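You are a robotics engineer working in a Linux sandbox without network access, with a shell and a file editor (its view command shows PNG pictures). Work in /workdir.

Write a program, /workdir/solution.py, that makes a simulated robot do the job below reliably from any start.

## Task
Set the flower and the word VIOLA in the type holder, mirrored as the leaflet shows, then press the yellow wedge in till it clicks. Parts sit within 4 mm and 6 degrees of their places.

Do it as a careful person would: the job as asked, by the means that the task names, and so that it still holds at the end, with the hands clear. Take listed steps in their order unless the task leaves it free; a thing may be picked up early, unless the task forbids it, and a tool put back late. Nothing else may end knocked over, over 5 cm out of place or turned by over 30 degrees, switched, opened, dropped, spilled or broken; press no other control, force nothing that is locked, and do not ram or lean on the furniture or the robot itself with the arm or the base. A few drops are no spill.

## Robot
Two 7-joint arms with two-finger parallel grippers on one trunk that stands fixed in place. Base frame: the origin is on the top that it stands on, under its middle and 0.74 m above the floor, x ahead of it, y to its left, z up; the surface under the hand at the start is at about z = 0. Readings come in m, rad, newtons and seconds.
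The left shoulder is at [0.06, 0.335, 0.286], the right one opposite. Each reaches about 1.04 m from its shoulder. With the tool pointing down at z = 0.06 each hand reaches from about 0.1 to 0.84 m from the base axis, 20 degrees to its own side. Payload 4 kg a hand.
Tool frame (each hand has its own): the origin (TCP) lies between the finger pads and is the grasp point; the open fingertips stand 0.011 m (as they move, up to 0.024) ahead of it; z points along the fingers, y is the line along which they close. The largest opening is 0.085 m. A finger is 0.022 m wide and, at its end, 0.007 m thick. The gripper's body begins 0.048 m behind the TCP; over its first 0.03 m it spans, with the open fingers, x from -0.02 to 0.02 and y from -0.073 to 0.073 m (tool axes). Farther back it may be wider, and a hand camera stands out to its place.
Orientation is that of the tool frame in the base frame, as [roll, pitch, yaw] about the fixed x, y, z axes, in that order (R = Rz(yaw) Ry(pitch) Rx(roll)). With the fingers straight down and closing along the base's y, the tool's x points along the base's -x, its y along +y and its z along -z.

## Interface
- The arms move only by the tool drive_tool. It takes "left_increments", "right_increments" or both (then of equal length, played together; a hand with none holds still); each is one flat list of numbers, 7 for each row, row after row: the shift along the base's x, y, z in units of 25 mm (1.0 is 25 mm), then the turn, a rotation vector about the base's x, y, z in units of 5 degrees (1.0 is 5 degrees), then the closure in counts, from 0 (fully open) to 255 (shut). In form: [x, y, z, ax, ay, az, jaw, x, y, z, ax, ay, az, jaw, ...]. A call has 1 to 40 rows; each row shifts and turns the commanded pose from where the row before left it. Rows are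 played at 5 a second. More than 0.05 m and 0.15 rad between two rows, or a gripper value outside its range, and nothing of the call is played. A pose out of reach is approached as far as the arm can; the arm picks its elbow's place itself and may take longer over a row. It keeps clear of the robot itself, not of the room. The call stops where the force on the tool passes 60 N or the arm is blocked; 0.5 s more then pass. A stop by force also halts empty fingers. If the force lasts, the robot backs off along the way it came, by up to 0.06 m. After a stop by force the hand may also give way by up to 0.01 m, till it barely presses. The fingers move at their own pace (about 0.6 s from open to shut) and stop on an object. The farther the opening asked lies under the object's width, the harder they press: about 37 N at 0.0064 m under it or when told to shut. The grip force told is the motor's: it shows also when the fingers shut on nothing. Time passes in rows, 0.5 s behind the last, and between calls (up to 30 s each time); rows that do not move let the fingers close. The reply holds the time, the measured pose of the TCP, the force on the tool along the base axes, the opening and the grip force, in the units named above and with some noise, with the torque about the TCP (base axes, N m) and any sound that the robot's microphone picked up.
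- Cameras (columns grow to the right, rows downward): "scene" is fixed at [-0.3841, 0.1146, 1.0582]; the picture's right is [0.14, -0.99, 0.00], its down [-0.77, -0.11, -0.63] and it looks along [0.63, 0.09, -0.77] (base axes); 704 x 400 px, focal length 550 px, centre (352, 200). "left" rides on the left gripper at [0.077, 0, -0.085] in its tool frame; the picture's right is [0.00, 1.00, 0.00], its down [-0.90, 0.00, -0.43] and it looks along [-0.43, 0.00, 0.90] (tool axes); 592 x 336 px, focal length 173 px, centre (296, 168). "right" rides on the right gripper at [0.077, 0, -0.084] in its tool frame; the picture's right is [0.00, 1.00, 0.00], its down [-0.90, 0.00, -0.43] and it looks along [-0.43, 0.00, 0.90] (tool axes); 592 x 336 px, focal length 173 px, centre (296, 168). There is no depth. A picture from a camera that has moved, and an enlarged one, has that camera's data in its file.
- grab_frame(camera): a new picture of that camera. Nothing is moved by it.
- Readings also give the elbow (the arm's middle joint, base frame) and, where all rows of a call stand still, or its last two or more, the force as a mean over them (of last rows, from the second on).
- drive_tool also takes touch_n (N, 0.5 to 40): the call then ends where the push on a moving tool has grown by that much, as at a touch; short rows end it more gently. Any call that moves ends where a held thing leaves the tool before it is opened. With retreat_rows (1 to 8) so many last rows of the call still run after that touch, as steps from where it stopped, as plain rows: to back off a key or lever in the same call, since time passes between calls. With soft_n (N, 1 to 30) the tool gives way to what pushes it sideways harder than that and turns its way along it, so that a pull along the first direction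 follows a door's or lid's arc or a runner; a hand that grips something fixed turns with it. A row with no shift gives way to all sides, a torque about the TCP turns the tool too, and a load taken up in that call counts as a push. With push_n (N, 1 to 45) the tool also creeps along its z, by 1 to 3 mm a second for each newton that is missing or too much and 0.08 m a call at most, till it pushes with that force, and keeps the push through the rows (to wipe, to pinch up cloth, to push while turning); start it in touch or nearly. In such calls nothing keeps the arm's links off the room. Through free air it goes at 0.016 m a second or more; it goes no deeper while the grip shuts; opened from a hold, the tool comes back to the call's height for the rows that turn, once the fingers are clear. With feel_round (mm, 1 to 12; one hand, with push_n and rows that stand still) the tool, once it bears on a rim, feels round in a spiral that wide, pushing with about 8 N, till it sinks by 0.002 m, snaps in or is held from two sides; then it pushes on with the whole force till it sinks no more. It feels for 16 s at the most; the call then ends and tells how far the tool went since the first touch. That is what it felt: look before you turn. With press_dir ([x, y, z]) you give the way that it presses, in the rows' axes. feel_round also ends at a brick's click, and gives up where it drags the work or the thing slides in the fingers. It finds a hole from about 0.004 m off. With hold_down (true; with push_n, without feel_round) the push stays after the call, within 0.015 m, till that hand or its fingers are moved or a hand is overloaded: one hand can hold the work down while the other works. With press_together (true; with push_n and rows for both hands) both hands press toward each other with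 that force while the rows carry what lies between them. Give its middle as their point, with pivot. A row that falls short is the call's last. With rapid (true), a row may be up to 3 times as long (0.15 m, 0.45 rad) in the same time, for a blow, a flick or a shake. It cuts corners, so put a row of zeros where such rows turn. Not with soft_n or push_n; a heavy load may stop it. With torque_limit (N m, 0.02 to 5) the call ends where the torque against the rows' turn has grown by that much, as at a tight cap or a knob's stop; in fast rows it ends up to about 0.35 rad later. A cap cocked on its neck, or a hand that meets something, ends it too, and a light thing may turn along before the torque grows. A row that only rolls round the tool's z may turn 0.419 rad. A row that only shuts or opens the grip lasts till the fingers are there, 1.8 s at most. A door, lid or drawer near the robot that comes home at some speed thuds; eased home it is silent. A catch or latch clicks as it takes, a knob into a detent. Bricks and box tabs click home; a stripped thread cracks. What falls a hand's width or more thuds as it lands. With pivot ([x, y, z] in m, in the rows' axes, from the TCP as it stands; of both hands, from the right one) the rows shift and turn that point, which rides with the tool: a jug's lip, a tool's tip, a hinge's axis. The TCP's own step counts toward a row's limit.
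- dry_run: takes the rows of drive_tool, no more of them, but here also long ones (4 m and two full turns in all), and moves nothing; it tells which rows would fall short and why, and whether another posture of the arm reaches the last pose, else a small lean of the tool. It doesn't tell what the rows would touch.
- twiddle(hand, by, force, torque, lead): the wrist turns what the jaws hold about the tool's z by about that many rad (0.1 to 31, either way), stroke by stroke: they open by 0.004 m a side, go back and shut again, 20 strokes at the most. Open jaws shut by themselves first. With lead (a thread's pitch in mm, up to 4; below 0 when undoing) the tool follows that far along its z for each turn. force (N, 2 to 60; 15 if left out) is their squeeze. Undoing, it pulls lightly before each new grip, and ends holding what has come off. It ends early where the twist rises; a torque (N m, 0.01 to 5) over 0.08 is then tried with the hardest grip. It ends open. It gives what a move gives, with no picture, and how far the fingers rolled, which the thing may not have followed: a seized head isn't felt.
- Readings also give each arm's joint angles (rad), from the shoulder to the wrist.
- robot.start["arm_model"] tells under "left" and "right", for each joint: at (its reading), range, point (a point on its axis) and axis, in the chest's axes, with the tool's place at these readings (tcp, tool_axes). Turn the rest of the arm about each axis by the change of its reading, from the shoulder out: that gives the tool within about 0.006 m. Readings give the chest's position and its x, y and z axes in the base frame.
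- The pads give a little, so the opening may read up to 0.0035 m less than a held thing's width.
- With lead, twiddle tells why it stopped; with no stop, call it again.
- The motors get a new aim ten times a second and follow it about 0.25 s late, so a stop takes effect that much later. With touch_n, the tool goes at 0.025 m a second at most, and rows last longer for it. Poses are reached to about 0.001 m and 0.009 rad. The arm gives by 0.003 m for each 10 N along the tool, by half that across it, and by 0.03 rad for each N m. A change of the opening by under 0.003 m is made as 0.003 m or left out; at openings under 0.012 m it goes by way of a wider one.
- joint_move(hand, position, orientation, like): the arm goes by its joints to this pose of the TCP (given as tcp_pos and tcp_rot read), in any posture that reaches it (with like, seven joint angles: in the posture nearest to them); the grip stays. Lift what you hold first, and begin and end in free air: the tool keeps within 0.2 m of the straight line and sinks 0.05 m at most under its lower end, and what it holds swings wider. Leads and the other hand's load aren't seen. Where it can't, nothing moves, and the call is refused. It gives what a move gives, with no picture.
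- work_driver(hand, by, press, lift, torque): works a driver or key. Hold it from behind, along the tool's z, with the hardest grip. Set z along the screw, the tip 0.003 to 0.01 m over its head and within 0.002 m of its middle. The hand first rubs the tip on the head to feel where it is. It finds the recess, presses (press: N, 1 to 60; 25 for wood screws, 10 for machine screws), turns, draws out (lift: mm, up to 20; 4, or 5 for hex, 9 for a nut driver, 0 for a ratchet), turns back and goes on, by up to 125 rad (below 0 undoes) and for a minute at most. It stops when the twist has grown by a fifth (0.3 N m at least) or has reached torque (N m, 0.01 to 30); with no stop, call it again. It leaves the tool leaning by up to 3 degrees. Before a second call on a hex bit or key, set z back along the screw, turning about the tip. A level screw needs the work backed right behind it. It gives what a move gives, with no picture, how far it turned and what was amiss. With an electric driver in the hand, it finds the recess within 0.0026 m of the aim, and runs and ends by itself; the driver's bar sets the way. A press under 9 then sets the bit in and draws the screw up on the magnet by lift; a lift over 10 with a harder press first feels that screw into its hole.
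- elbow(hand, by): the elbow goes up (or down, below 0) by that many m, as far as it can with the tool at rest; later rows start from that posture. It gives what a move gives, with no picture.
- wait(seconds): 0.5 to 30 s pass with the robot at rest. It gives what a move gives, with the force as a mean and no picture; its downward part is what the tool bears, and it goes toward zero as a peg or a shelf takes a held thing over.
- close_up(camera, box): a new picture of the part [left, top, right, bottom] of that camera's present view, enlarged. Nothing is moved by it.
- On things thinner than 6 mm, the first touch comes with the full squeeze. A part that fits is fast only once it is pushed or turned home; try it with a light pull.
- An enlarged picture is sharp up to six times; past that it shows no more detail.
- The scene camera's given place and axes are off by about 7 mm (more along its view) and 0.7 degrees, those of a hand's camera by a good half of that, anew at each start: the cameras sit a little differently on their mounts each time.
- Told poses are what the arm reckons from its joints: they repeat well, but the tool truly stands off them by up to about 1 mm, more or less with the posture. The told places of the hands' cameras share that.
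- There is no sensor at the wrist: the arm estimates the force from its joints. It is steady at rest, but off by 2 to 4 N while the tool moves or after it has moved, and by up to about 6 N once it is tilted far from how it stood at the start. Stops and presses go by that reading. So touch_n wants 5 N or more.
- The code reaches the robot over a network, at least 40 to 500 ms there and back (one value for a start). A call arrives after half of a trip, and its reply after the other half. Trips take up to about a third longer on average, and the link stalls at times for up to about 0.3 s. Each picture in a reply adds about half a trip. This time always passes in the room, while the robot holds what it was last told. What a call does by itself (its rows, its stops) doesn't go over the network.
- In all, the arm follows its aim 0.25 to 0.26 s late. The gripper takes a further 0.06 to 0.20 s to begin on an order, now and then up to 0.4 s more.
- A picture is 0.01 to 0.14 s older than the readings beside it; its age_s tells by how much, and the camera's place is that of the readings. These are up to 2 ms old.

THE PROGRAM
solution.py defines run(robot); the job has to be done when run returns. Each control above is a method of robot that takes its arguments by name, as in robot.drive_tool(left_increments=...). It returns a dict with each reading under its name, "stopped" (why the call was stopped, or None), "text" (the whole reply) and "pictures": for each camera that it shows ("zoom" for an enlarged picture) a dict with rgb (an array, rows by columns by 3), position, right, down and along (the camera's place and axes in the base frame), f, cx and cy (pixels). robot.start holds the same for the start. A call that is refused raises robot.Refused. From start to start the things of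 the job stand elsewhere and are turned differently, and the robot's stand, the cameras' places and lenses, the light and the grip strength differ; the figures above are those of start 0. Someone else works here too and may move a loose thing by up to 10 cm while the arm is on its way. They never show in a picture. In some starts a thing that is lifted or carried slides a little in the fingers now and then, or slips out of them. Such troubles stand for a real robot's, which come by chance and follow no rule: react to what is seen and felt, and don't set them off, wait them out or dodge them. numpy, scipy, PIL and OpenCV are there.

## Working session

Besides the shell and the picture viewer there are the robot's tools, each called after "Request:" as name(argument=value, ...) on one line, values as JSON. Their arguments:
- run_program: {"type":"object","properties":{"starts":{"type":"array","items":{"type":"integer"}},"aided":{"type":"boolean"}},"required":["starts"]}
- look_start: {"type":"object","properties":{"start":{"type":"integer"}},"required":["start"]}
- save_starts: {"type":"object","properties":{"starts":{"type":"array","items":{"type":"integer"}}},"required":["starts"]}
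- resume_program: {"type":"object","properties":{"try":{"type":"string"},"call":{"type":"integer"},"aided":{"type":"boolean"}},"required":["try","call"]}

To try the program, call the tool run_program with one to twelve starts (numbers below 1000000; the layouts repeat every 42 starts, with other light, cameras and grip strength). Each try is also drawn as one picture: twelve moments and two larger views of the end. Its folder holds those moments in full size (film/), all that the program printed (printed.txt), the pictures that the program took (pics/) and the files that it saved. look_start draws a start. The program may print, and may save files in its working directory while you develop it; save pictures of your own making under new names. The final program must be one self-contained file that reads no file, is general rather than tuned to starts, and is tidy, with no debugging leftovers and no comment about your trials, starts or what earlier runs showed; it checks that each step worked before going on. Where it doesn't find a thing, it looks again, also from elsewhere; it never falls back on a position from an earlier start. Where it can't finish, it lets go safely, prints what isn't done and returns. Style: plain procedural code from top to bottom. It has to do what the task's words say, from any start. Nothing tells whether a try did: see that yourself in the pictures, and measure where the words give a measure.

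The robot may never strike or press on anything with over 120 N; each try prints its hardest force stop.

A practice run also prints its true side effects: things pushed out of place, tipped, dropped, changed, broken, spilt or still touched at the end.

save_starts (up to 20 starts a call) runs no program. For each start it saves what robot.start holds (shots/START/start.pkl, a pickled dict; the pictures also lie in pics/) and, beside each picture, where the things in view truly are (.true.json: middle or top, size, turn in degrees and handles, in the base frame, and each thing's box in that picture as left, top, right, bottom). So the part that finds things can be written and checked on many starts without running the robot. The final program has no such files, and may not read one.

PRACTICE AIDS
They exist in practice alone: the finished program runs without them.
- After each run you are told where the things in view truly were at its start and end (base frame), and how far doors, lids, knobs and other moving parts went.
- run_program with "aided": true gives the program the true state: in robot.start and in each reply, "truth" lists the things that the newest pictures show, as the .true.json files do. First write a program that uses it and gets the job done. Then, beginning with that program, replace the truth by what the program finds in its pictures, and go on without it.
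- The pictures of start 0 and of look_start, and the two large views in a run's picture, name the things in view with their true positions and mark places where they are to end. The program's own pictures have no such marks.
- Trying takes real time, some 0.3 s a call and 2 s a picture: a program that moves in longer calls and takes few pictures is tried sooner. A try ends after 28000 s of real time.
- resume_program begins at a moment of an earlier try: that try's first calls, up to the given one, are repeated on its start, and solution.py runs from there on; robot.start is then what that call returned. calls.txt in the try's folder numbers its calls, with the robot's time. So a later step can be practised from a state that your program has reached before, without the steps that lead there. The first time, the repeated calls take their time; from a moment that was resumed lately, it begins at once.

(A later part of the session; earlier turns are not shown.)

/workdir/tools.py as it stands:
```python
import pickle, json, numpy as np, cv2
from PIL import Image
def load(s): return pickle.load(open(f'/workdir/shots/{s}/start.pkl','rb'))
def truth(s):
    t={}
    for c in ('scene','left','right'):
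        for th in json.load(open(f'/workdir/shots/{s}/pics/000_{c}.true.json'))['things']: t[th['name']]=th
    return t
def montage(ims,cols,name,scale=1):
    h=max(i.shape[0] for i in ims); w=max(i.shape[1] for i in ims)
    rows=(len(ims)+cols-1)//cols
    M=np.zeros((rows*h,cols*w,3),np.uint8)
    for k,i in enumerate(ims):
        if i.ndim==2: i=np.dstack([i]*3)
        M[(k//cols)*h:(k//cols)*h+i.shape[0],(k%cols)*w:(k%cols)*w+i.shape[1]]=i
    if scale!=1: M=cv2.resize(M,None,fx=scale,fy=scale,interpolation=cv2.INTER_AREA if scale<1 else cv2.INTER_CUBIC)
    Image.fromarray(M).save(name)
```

```bash
cd /workdir; ls -R runs/004_start2 | head -80; cat runs/004_start2/calls.txt; head -c 3500 runs/004_start2/printed.txt
```

```text
runs/004_start2:
calls.txt
film
film.png
pics
printed.txt
solution.py

runs/004_start2/film:
00_0s.png
01_0s.png
02_0s.png
03_5s.png
04_5s.png
05_5s.png
06_5s.png
07_5s.png
08_5s.png
09_7s.png
10_7s.png
11_7s.png

runs/004_start2/pics:
000_left.json
000_left.png
000_right.json
000_right.png
000_scene.json
000_scene.png
001_zoom.json
001_zoom.png
002_zoom.json
002_zoom.png
003_zoom.json
003_zoom.png
004_zoom.json
004_zoom.png
005_zoom.json
005_zoom.png
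006_zoom.json
006_zoom.png
008_left.json
008_left.png
010_left.json
010_left.png
011_zoom.json
011_zoom.png
013_zoom.json
013_zoom.png
015_left.json
015_left.png
016_zoom.json
016_zoom.png
1 0.1 s close_up
2 0.2 s close_up
3 0.4 s close_up
4 0.6 s close_up
5 0.8 s close_up
6 0.9 s close_up
7 3.0 s drive_tool
8 3.1 s grab_frame
9 4.7 s drive_tool
10 4.8 s grab_frame
11 5.0 s close_up
12 5.2 s close_up
13 7.0 s drive_tool
14 7.1 s grab_frame
15 7.3 s close_up
[{'name': 'type holder', 'centre': [0.153, -0.058, 0.014], 'size': [0.2, 0.072, 0.027], 'yaw': -92.0, 'tilt': 0, 'foot_top_z': [0.0, 0.027]}, {'name': 'flower block', 'centre': [0.378, -0.002, 0.013], 'size': [0.022, 0.028, 0.027], 'yaw': -21.0, 'tilt': 0, 'foot_top_z': [0.0, 0.027]}, {'name': 'letter v block', 'centre': [0.257, 0.09, 0.013], 'size': [0.021, 0.028, 0.027], 'yaw': -11.0, 'tilt': 0, 'foot_top_z': [0.0, 0.027]}, {'name': 'letter i block', 'centre': [0.086, -0.249, 0.013], 'size': [0.012, 0.028, 0.027], 'yaw': 154.0, 'tilt': 0, 'foot_top_z': [0.0, 0.027]}, {'name': 'letter o block', 'centre': [0.239, -0.258, 0.013], 'size': [0.023, 0.028, 0.027], 'yaw': -34.0, 'tilt': 0, 'foot_top_z': [0.0, 0.027]}, {'name': 'letter l block', 'centre': [0.157, -0.379, 0.013], 'size': [0.017, 0.028, 0.027], 'yaw': -145.0, 'tilt': 0, 'foot_top_z': [0.0, 0.027]}, {'name': 'letter a block', 'centre': [0.289, -0.061, 0.013], 'size': [0.022, 0.028, 0.027], 'yaw': -156.0, 'tilt': 0, 'foot_top_z': [0.0, 0.027]}, {'name': 'yellow wedge', 'centre': [0.238, -0.176, 0.008], 'size': [0.016, 0.028, 0.03], 'yaw': 0.0, 'tilt': 90, 'foot_top_z': [0.0, 0.016]}, {'name': 'leaflet', 'centre': [0.546, -0.091, 0.133], 'size': [0.42, 0.193, 0.265], 'yaw': -84.0, 'tilt': 0, 'foot_top_z': [0.0, 0.265]}, {'name': 'letter t block', 'centre': [0.178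, 0.14, 0.013], 'size': [0.019, 0.028, 0.027], 'yaw': -86.0, 'tilt': 0, 'foot_top_z': [0.0, 0.027]}]
1.70 times; it has an f, cx and cy of its own {'zoom': {'position': array([-0.3063,  0.3231,  0.6619]), 'right': array([-0.6371, -0.7708,  0.    ]), 'down': array([-0.4399,  0.3636, -0.8211]), 'along': array([ 0.6329, -0.5232, -0.5708]), 'f': 935.3, 'cx': 576.7, 'cy': 246.8, 'age_s': 0.113, 'rgb': (400, 704, 3)}}
3.33 times; it has an f, cx and cy of its own {'zoom': {'position': array([-0.3063,  0.3231,  0.6619]), 'right': array([-0.6371, -0.7708,  0.    ]), 'down': array([-0.4399,  0.3636, -0.8211]), 'along': array([ 0.6329, -0.5232, -0.5708]), 'f': 1831.7, 'cx': 1000.3, 'cy': 400.0, 'age_s': 0.117, 'rgb': (400, 704, 3)}}
2.86 times; it has an f, cx and cy of its own {'zoom': {'position': array([-0.3063,  0.3231,  0.6619]), 'right': array([-0.6371, -0.7708,  0.    ]), 'down': array([-0.4399,  0.3636, -0.8211]), 'along': array([ 0.6329, -0.5232, -0.5708]), 'f': 1570.0, 'cx': 614.9, 'cy': 400.0, 'age_s': 0.12, 'rgb': (400, 704, 3)}}
3.08 times; it has an f, cx and cy of its own {'zoom': {'position': array([-0.3063,  0.3231,  0.6619]), 'right': array([-0.6371, -0.7708,  0.    ]), 'down': array([-0.4399,  0.3636, -0.8211]), 'along': array([ 0.6329, -0.5232, -0.5708]), 'f': 1690.8, 'cx': 850.5, 'cy': 123.1, 'age_s': 0.134, 'rgb': (400, 704, 3)}}
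3.33 times; it has an f, cx and cy of its own {'zoom': {'position': array([-0.3063,  0.3231,  0.6619]), 'right': array([-0.6371, -0.7708,  0.    ]), 'down': array([-0.4399,  0.3636, -0.8211]), 'along': array([ 0.6329, -0.5232, -0.5708]), 'f': 1831.7, 'cx': 575.3, 'cy': 233.3, 'age_s': 0.138, 'rgb': (400, 704, 3)}}
3.64 times; it has an f, cx and cy of its own {'zoom': {'position': array([-0.3063,  0.3231,  0.6619]), 'right': array([-0.6371, -0.7708,  0.    ]), 'down': array([-0.4399,  0.3636, -0.8211]), 'along': array([ 0.6329, -0.5232, -0.5708]), 'f': 1998.2, 'cx': 395.6, 'cy': -254.5, 'age_s': 0.108, 'rgb': (400, 704, 3)}}
t: 3.0
left_tcp_pos: [0.3297, 0.0001, 0.1995]
left_tcp_rot: [3.142, 0.002, 3.14]
left_contact_force: [-0.6, 1.0, 1.5]
left_torque: [-0.2, -0.1, 0.05]
left_finger_ga
```

View /workdir/runs/004_start2/film.png

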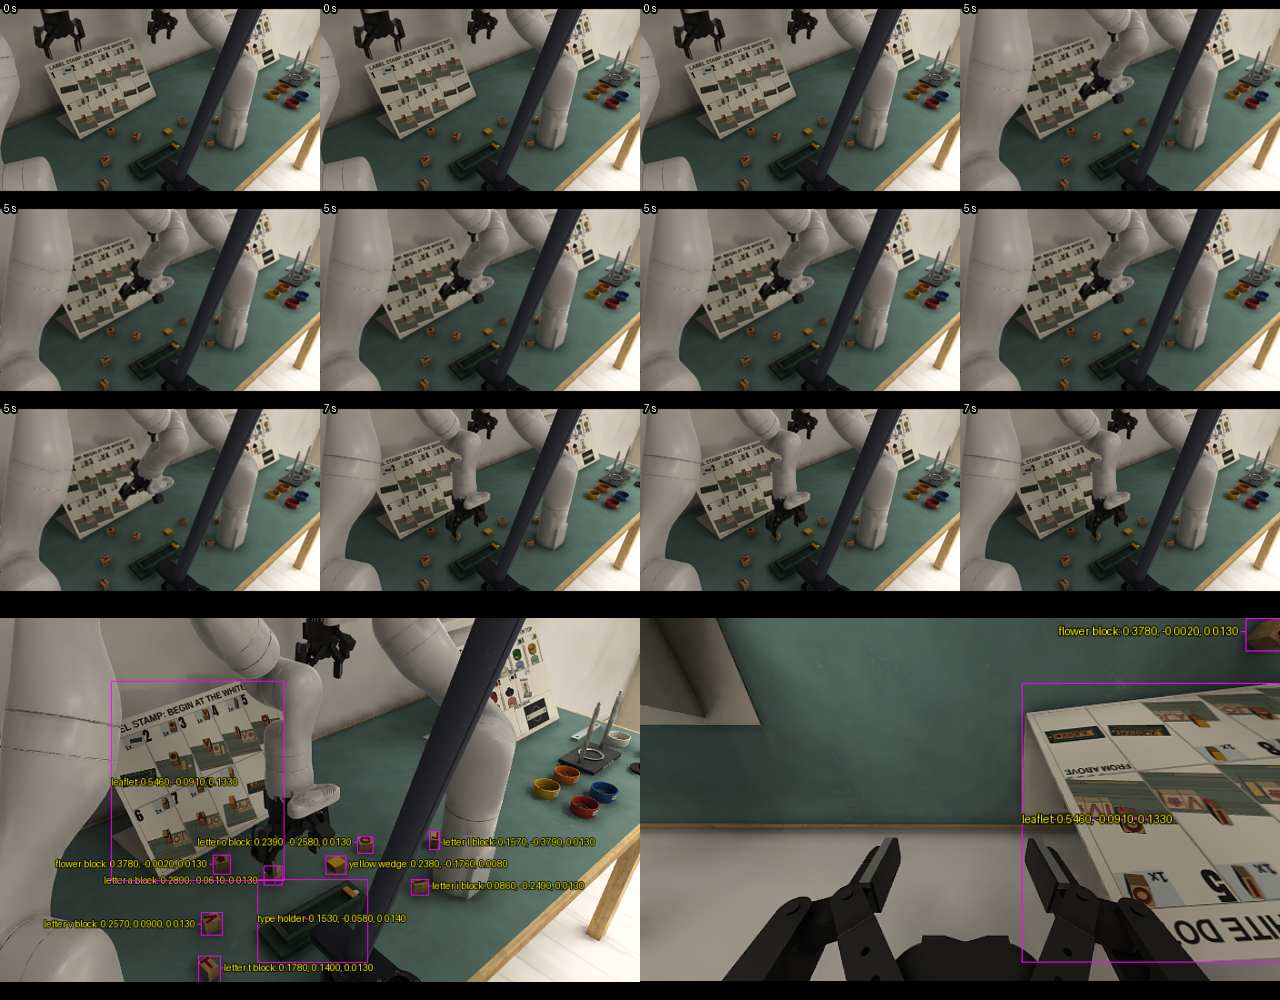

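```bash
cd /workdir; python -c "
from tools import *
P='runs/004_start2/pics/'
L=lambda n:np.array(Image.open(P+n+'.png').convert('RGB'))
montage([L(f'00{i}_zoom') for i in range(1,7)],2,'tmp/m1.png',1.3)
montage([L(n) for n in ['008_left','010_left','011_zoom','013_zoom','015_left','016_zoom']],2,'tmp/m2.png',1.5)
"
```

```text
(no output)
```

View /workdir/tmp/m1.png

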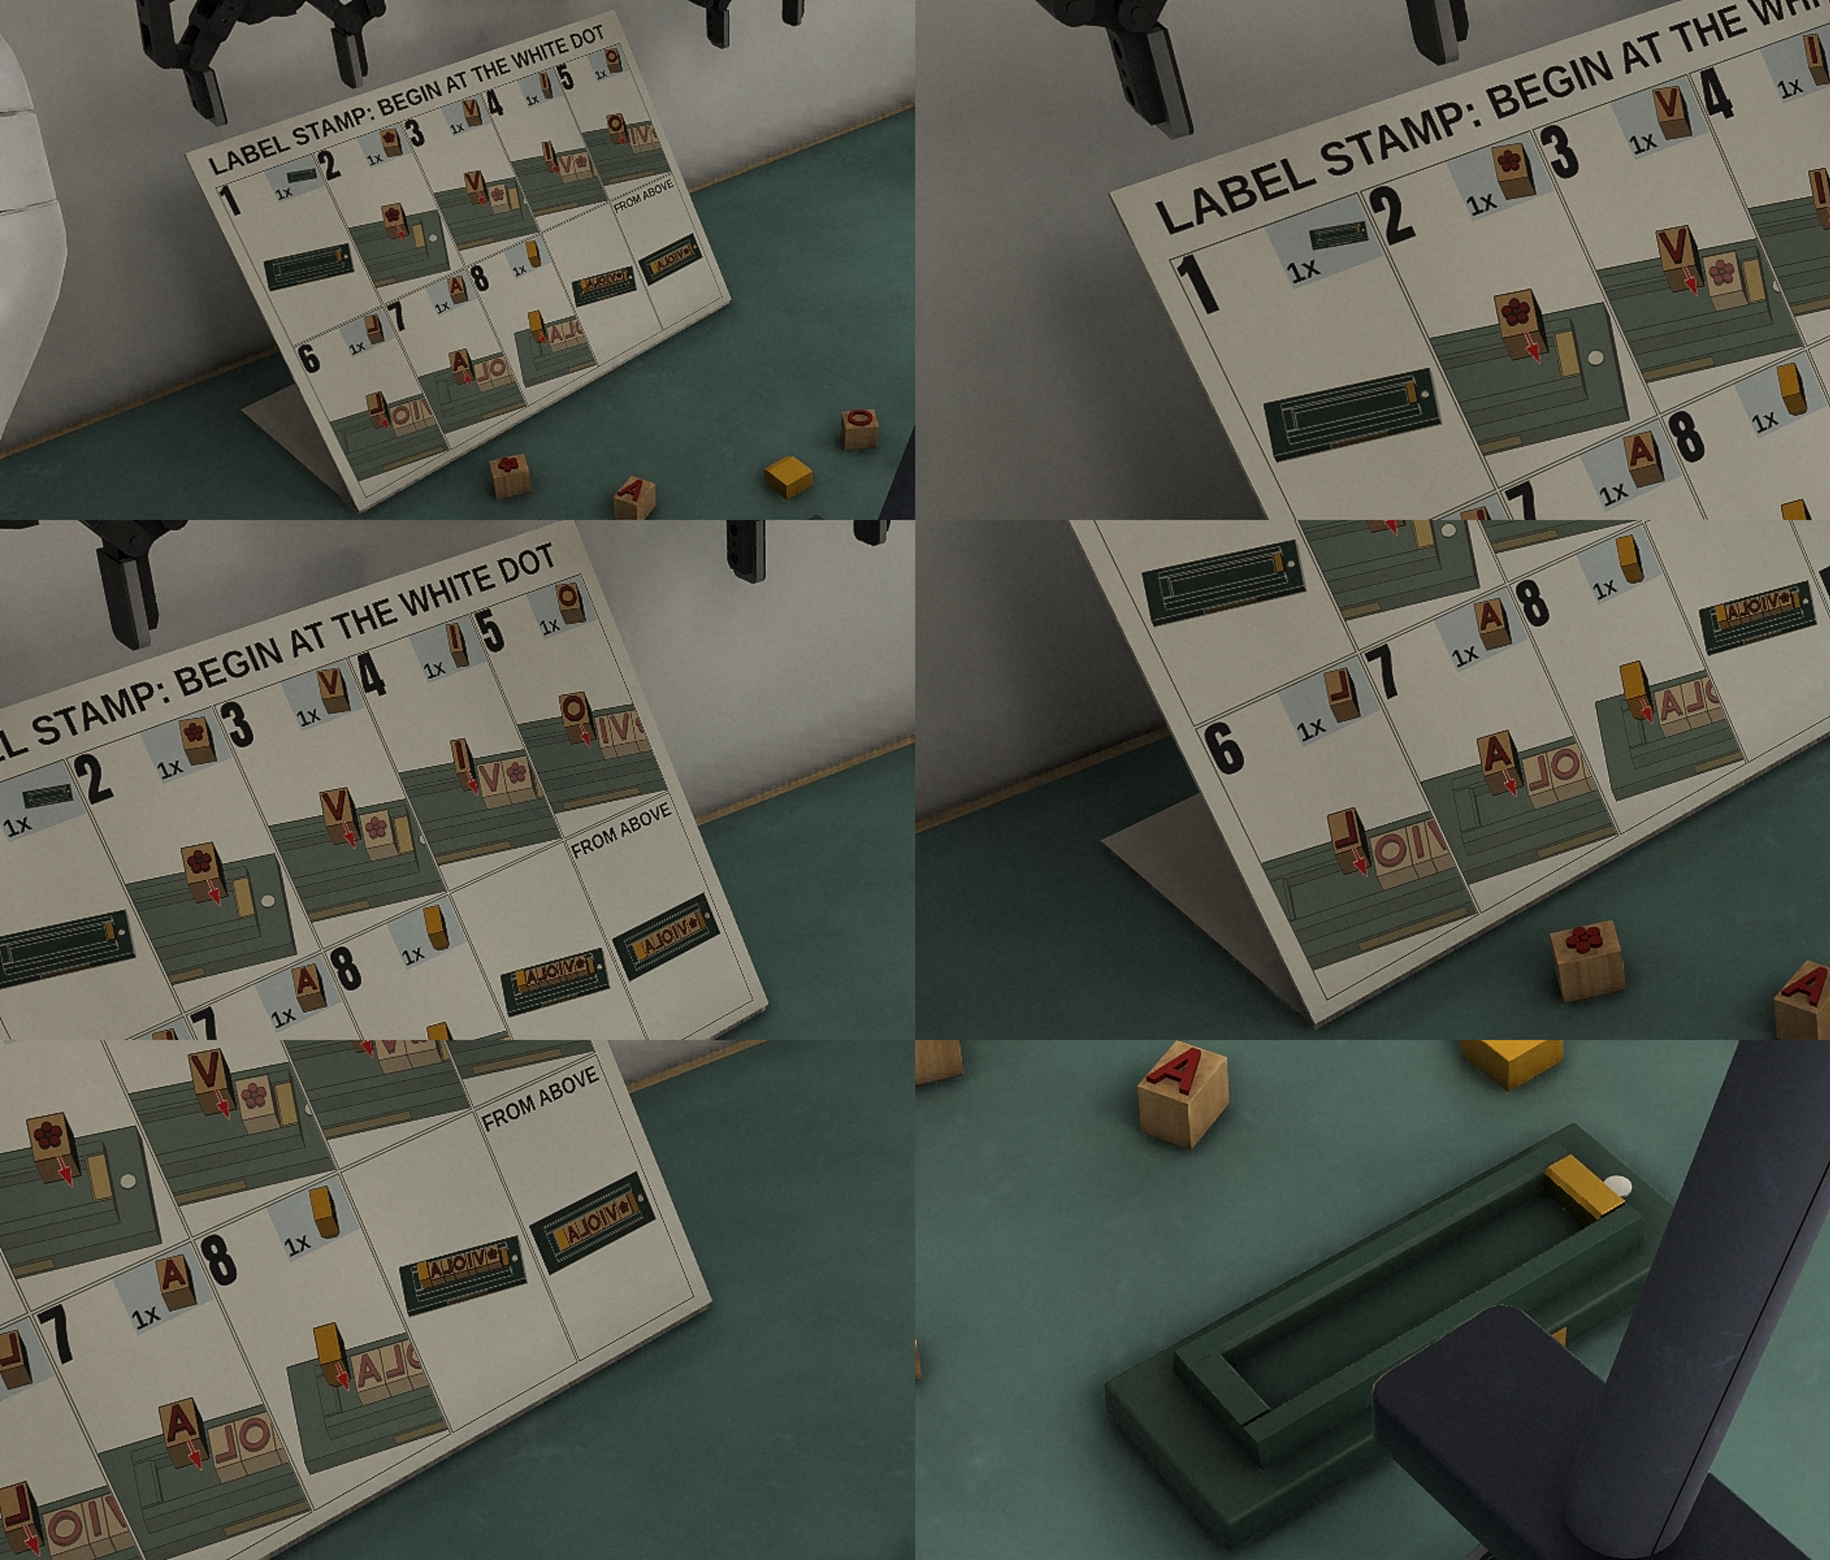

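View /workdir/tmp/m2.png

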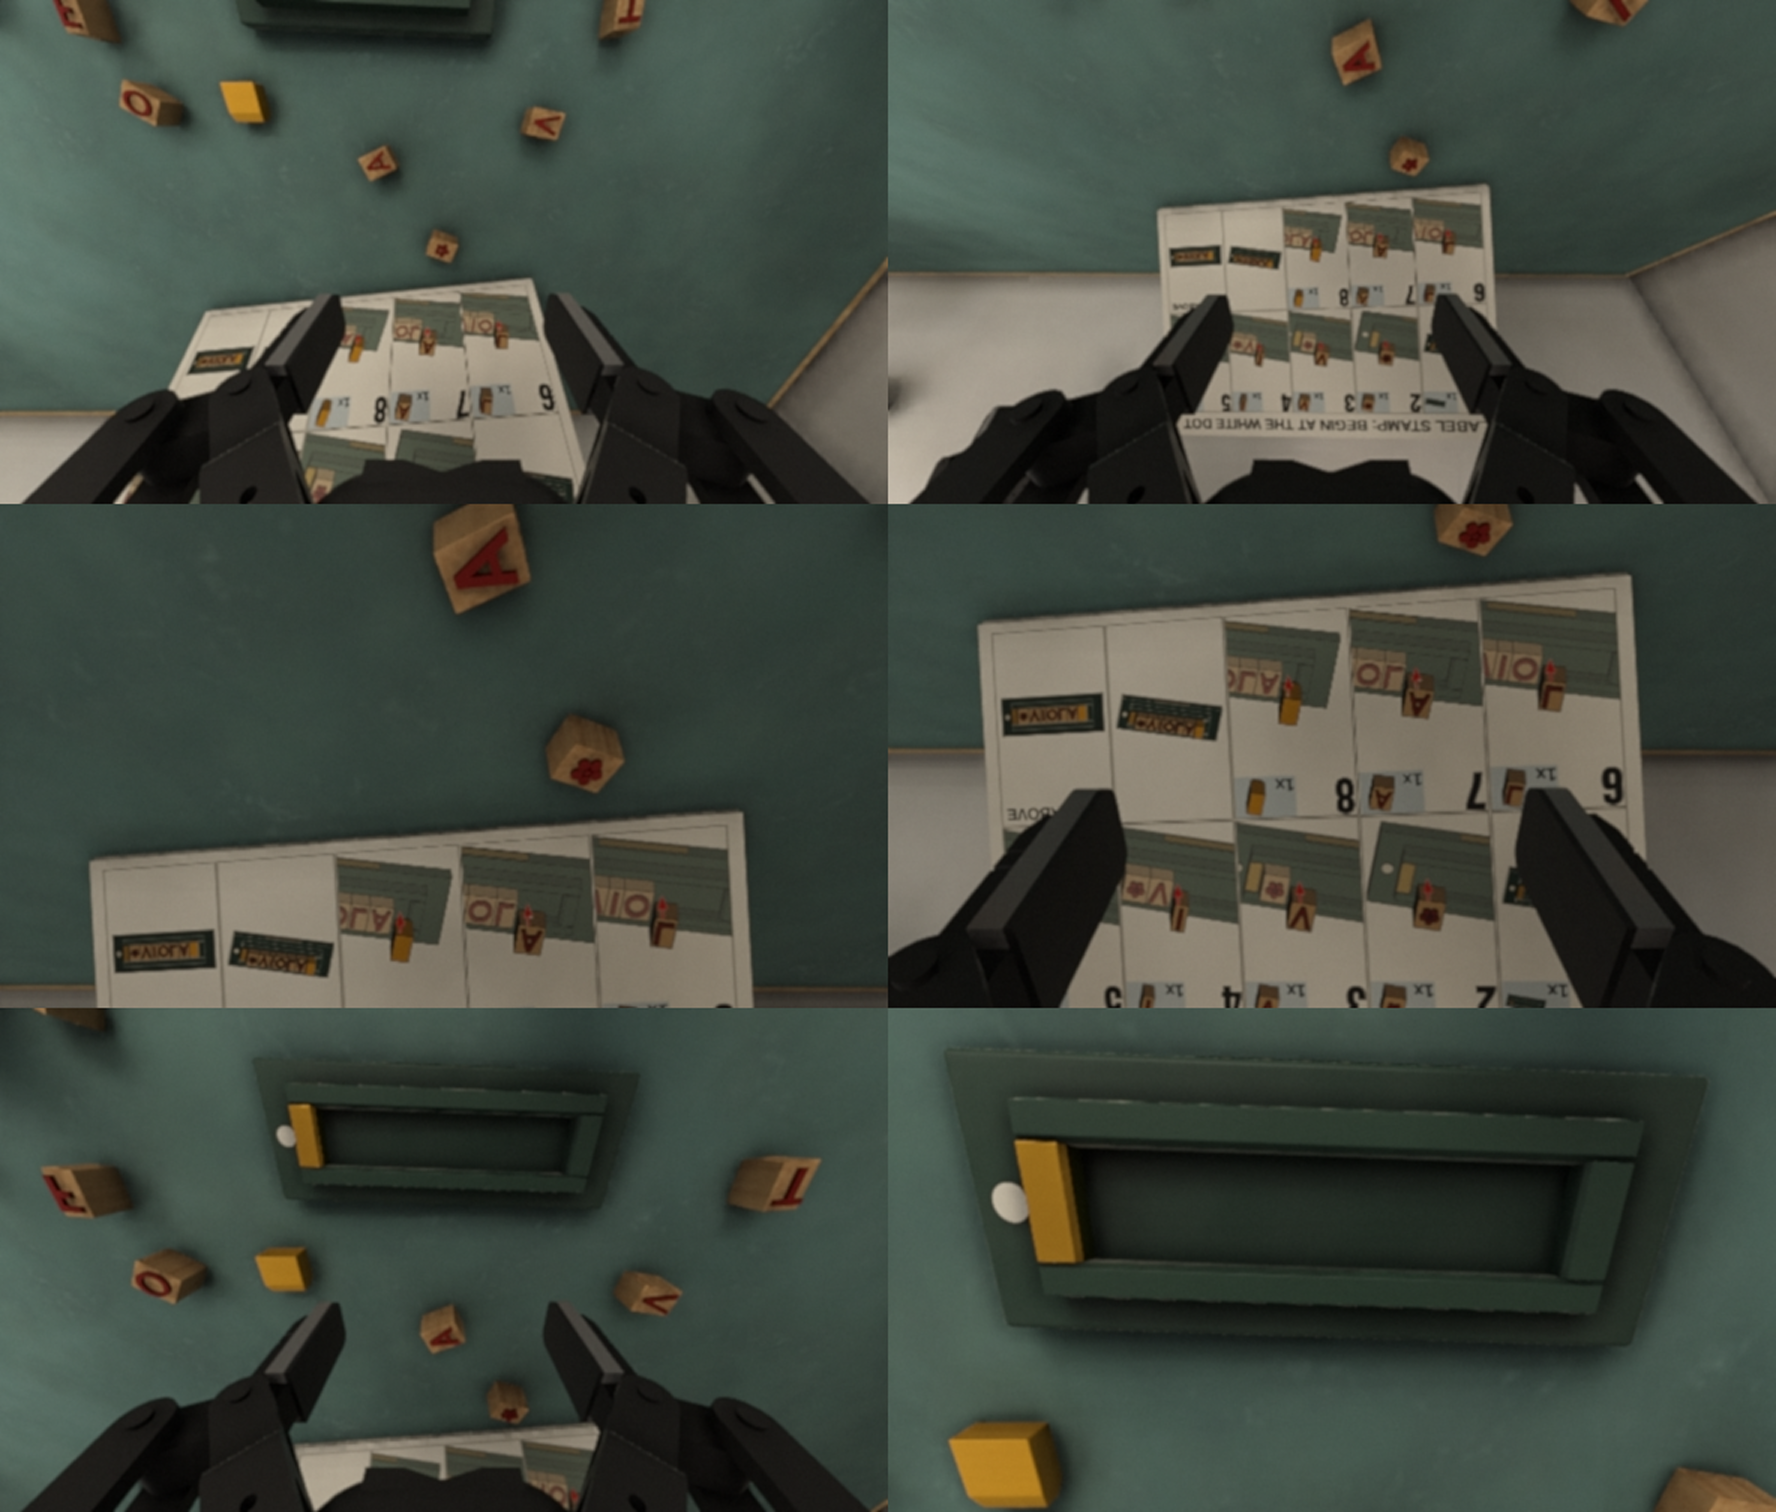

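```bash
cd /workdir; cat > explib.py <<'E'
import numpy as np, pickle
from scipy.spatial.transform import Rotation as Rot
S={}
def pose(h): s=S['s']; return np.array(s[h+'_tcp_pos']), Rot.from_euler('xyz',s[h+'_tcp_rot'])
def move(robot,h,p,R,jaw=0,**kw):
    p0,R0=pose(h)
    d=np.array(p)-p0; r=(R*R0.inv()).as_rotvec()
    n=int(max(1,np.ceil(np.linalg.norm(d)/0.04),np.ceil(np.linalg.norm(r)/0.13)))
    row=list(d/n/0.025)+list(np.degrees(r/n)/5)+[jaw]
    s=robot.drive_tool(**{h+'_increments':[float(x) for x in row*n]},**kw)
    S['s']=s
    p1,R1=pose(h)
    print('move',np.round(p,4),'err',np.round(p1-p,4),np.round((R1*R.inv()).as_rotvec(),3),s['stopped'],s[h+'_joint angles'],s[h+'_contact_force'],s[h+'_finger_gap'])
    return s
def down(yaw,tilt=0): return Rot.from_euler('z',yaw,degrees=True)*Rot.from_euler('y',tilt,degrees=True)*Rot.from_euler('xyz',[np.pi,0,np.pi])
CAM=np.array([0.077,0,-0.085])
def zoom(robot,h,X,width):
    p,R=pose(h); c=p+R.apply(CAM)
    r,d,a=R.apply([0,1,0]),R.apply([-0.9026,0,-0.4305]),R.apply([-0.4305,0,0.9026])
    f=robot.start['pictures'][h]['f']
    v=np.array(X)-c; z=v@a; u0=296+f*(v@r)/z; v0=168+f*(v@d)/z; w=max(f*width/z,592/6)/2
    b=[u0-w,v0-w*336/592,u0+w,v0+w*336/592]
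    b=[max(0,b[0]),max(0,b[1]),min(592,b[2]),min(336,b[3])]
    return robot.close_up(camera=h,box=[int(round(x)) for x in b])
E
cp explib.py solution.py; cat >> solution.py <<'E'
def run(robot):
    S['s']=robot.start
    for box in ([165,105,282,172],[235,185,352,252],[300,245,400,300],[165,190,265,260]):
        r=robot.close_up(camera='scene',box=box)
    h='right'
    W=np.array([0.238,-0.176,0.008]); H=np.array([0.153,-0.058,0.02])
    move(robot,h,[0.35,-0.35,0.3],down(0))
    move(robot,h,W+[0.077,0,0.05],down(0)); zoom(robot,h,W,0.07)
    move(robot,h,W+[0.0,0,0.05],down(0)); zoom(robot,h,W,0.07)
    move(robot,h,W+[0.0,-0.04,0.08],down(90))
    move(robot,h,W+[0.0,-0.04,0.04],down(90,-40)); zoom(robot,h,W,0.07); robot.grab_frame(camera=h)
    move(robot,h,H+[0.0,-0.03,0.10],down(90)); zoom(robot,h,H,0.22); zoom(robot,h,H+[0,0.07,0],0.1); zoom(robot,h,H+[0,-0.07,0],0.1)
    move(robot,h,H+[0.0,0.14,0.04],down(90)); zoom(robot,h,H+[0,0.07,0],0.1)
    move(robot,h,H+[0.0,0.07,0.04],down(90)); zoom(robot,h,H+[0,0.07,0],0.1);  zoom(robot,h,H+[0,-0.07,0],0.1)
    move(robot,h,H+[0.08,0.0,0.06],down(0)); zoom(robot,h,H,0.22); zoom(robot,h,H+[0,0.07,0],0.1); zoom(robot,h,H+[0,-0.07,0],0.1)
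    move(robot,h,H+[0.03,0.0,0.04],down(0)); zoom(robot,h,H,0.22); zoom(robot,h,H+[0,0.07,0],0.1); zoom(robot,h,H+[0,-0.07,0],0.1)
    move(robot,h,H+[0.14,0.0,0.08],down(0,25)); zoom(robot,h,H,0.22); zoom(robot,h,H+[0,0.07,0],0.1); zoom(robot,h,H+[0,-0.07,0],0.1)
E
cat >> tools.py <<'E'
import glob,os
def pics(run,pat='*'):
    out=[]
    for f in sorted(glob.glob(f'/workdir/runs/{run}/pics/{pat}.png')):
        d=json.load(open(f[:-4]+'.json')); d={k:(np.array(v) if isinstance(v,list) else v) for k,v in d.items()}
        d['rgb']=np.array(Image.open(f).convert('RGB')); d['name']=os.path.basename(f)[:-4]; out.append(d)
    return out
def label(p,gain=1):
    im=np.clip(p['rgb']*float(gain),0,255).astype(np.uint8).copy(); cv2.putText(im,p['name'],(3,14),0,0.5,(255,255,0),1); return im
E
```

```text
(no output)
```

Request:
run_program(starts=[2], aided=true)

```text
start 2: the program ran to its end; ended at 25 s after 34 calls; force stops 0; side effects: none; picture: runs/005_start2/film.png
truly, at the start (base frame, m): type holder middle [0.153, -0.058, 0.014], turned -92.0 degrees; flower block middle [0.378, -0.002, 0.013], turned -21.0 degrees; letter v block middle [0.257, 0.09, 0.013], turned -11.0 degrees; letter i block middle [0.086, -0.249, 0.013], turned 154.0 degrees; letter o block middle [0.239, -0.258, 0.013], turned -34.0 degrees; letter l block middle [0.157, -0.379, 0.013], turned -145.0 degrees; letter a block middle [0.289, -0.061, 0.013], turned -156.0 degrees; yellow wedge middle [0.238, -0.176, 0.008], turned 0.0 degrees; leaflet middle [0.546, -0.091, 0.133], turned -84.0 degrees; letter t block middle [0.178, 0.14, 0.013], turned -86.0 degrees
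truly, at the end (base frame, m): type holder middle [0.153, -0.058, 0.014], turned -92.0 degrees; flower block middle [0.378, -0.002, 0.013], turned -21.0 degrees; letter v block middle [0.257, 0.09, 0.013], turned -11.0 degrees; letter i block middle [0.086, -0.249, 0.013], turned 154.0 degrees; letter o block middle [0.239, -0.258, 0.013], turned -34.0 degrees; letter l block middle [0.157, -0.379, 0.013], turned -145.0 degrees; letter a block middle [0.289, -0.061, 0.013], turned -156.0 degrees; yellow wedge middle [0.238, -0.176, 0.008], turned 0.0 degrees; letter t block middle [0.178, 0.14, 0.013], turned -86.0 degrees; leaflet middle [0.546, -0.091, 0.133], turned -84.0 degrees; letter f block middle [0.178, -0.28, 0.013], turned -96.0 degrees
move [ 0.35 -0.35  0.3 ] err [-0.0006  0.      0.    ] [ 0.001 -0.003  0.003] None [1.504, 0.305, 1.955, 1.936, -0.291, 1.33, -2.602] [1.1, 0.3, 1.9] 0.0851
move [ 0.315 -0.176  0.058] err [ 0.0002 -0.0005  0.0008] [-0.002 -0.     0.   ] None [1.326, 0.714, 1.138, 2.347, -1.04, 0.757, -2.553] [1.6, -1.5, 2.3] 0.0851
move [ 0.238 -0.176  0.058] err [0.0002 0.0001 0.0004] [ 0.     0.007 -0.006] None [1.328, 0.496, 0.84, 2.527, -0.956, 0.454, -2.793] [2.0, -0.1, 2.4] 0.0851
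move [ 0.238 -0.216  0.088] err [ 0.0012 -0.0004 -0.0003] [ 0.007 -0.004  0.009] None [0.052, 0.318, -0.611, 2.532, 0.492, 0.382, -2.662] [0.0, 0.2, 2.0] 0.0851
move [ 0.238 -0.216  0.048] err [0.0006 0.0001 0.0389] [-0.686 -0.     0.006] None [-0.079, 0.361, -0.777, 2.529, 0.628, 0.415, -2.815] [-0.5, 0.8, 2.1] 0.0851
move [ 0.153 -0.088  0.12 ] err [0.0003 0.     0.0014] [-0.001 -0.004  0.002] None [0.745, 0.267, -0.543, 2.344, 0.257, 0.583, -3.058] [-0.2, -0.4, 2.2] 0.0851
move [0.153 0.082 0.06 ] err [ 0.      0.0003 -0.001 ] [ 0.002 -0.    -0.003] None [1.335, 0.621, -0.014, 1.922, 0.014, 0.599, -2.932] [-0.7, -0.2, 1.2] 0.0851
move [0.153 0.012 0.06 ] err [-0.001  -0.0007  0.0006] [ 0.003  0.002 -0.003] None [1.401, 0.522, 0.134, 2.154, -0.152, 0.471, -2.724] [-0.4, 0.9, 1.8] 0.0851
move [ 0.233 -0.058  0.08 ] err [ 0.0001  0.001  -0.0003] [ 0.004  0.002 -0.001] None [1.852, 0.77, 1.286, 2.253, -1.0, 0.923, -3.056] [0.2, 2.0, 1.1] 0.0851
move [ 0.183 -0.058  0.06 ] err [0.0252 0.0009 0.01  ] [-0.004  0.005  0.004] None [1.925, 0.801, 1.299, 2.295, -1.049, 0.923, -3.06] [1.4, 0.2, 2.3] 0.0851
move [ 0.293 -0.058  0.1  ] err [ 0.0002 -0.0001  0.0001] [-0.001 -0.     0.002] None [1.292, 0.892, 1.086, 1.826, -0.85, 1.466, -2.986] [0.6, 2.4, 3.3] 0.0851
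```

```bash
cd /workdir; python -c "
from tools import *
P=pics('005_start2')[3:]
print(len(P))
montage([label(p,1.5) for p in P[:8]],2,'tmp/m1.png',1.3)
montage([label(p,1.7) for p in P[8:]],3,'tmp/m2.png',1.1)
"
```

```text
23
```

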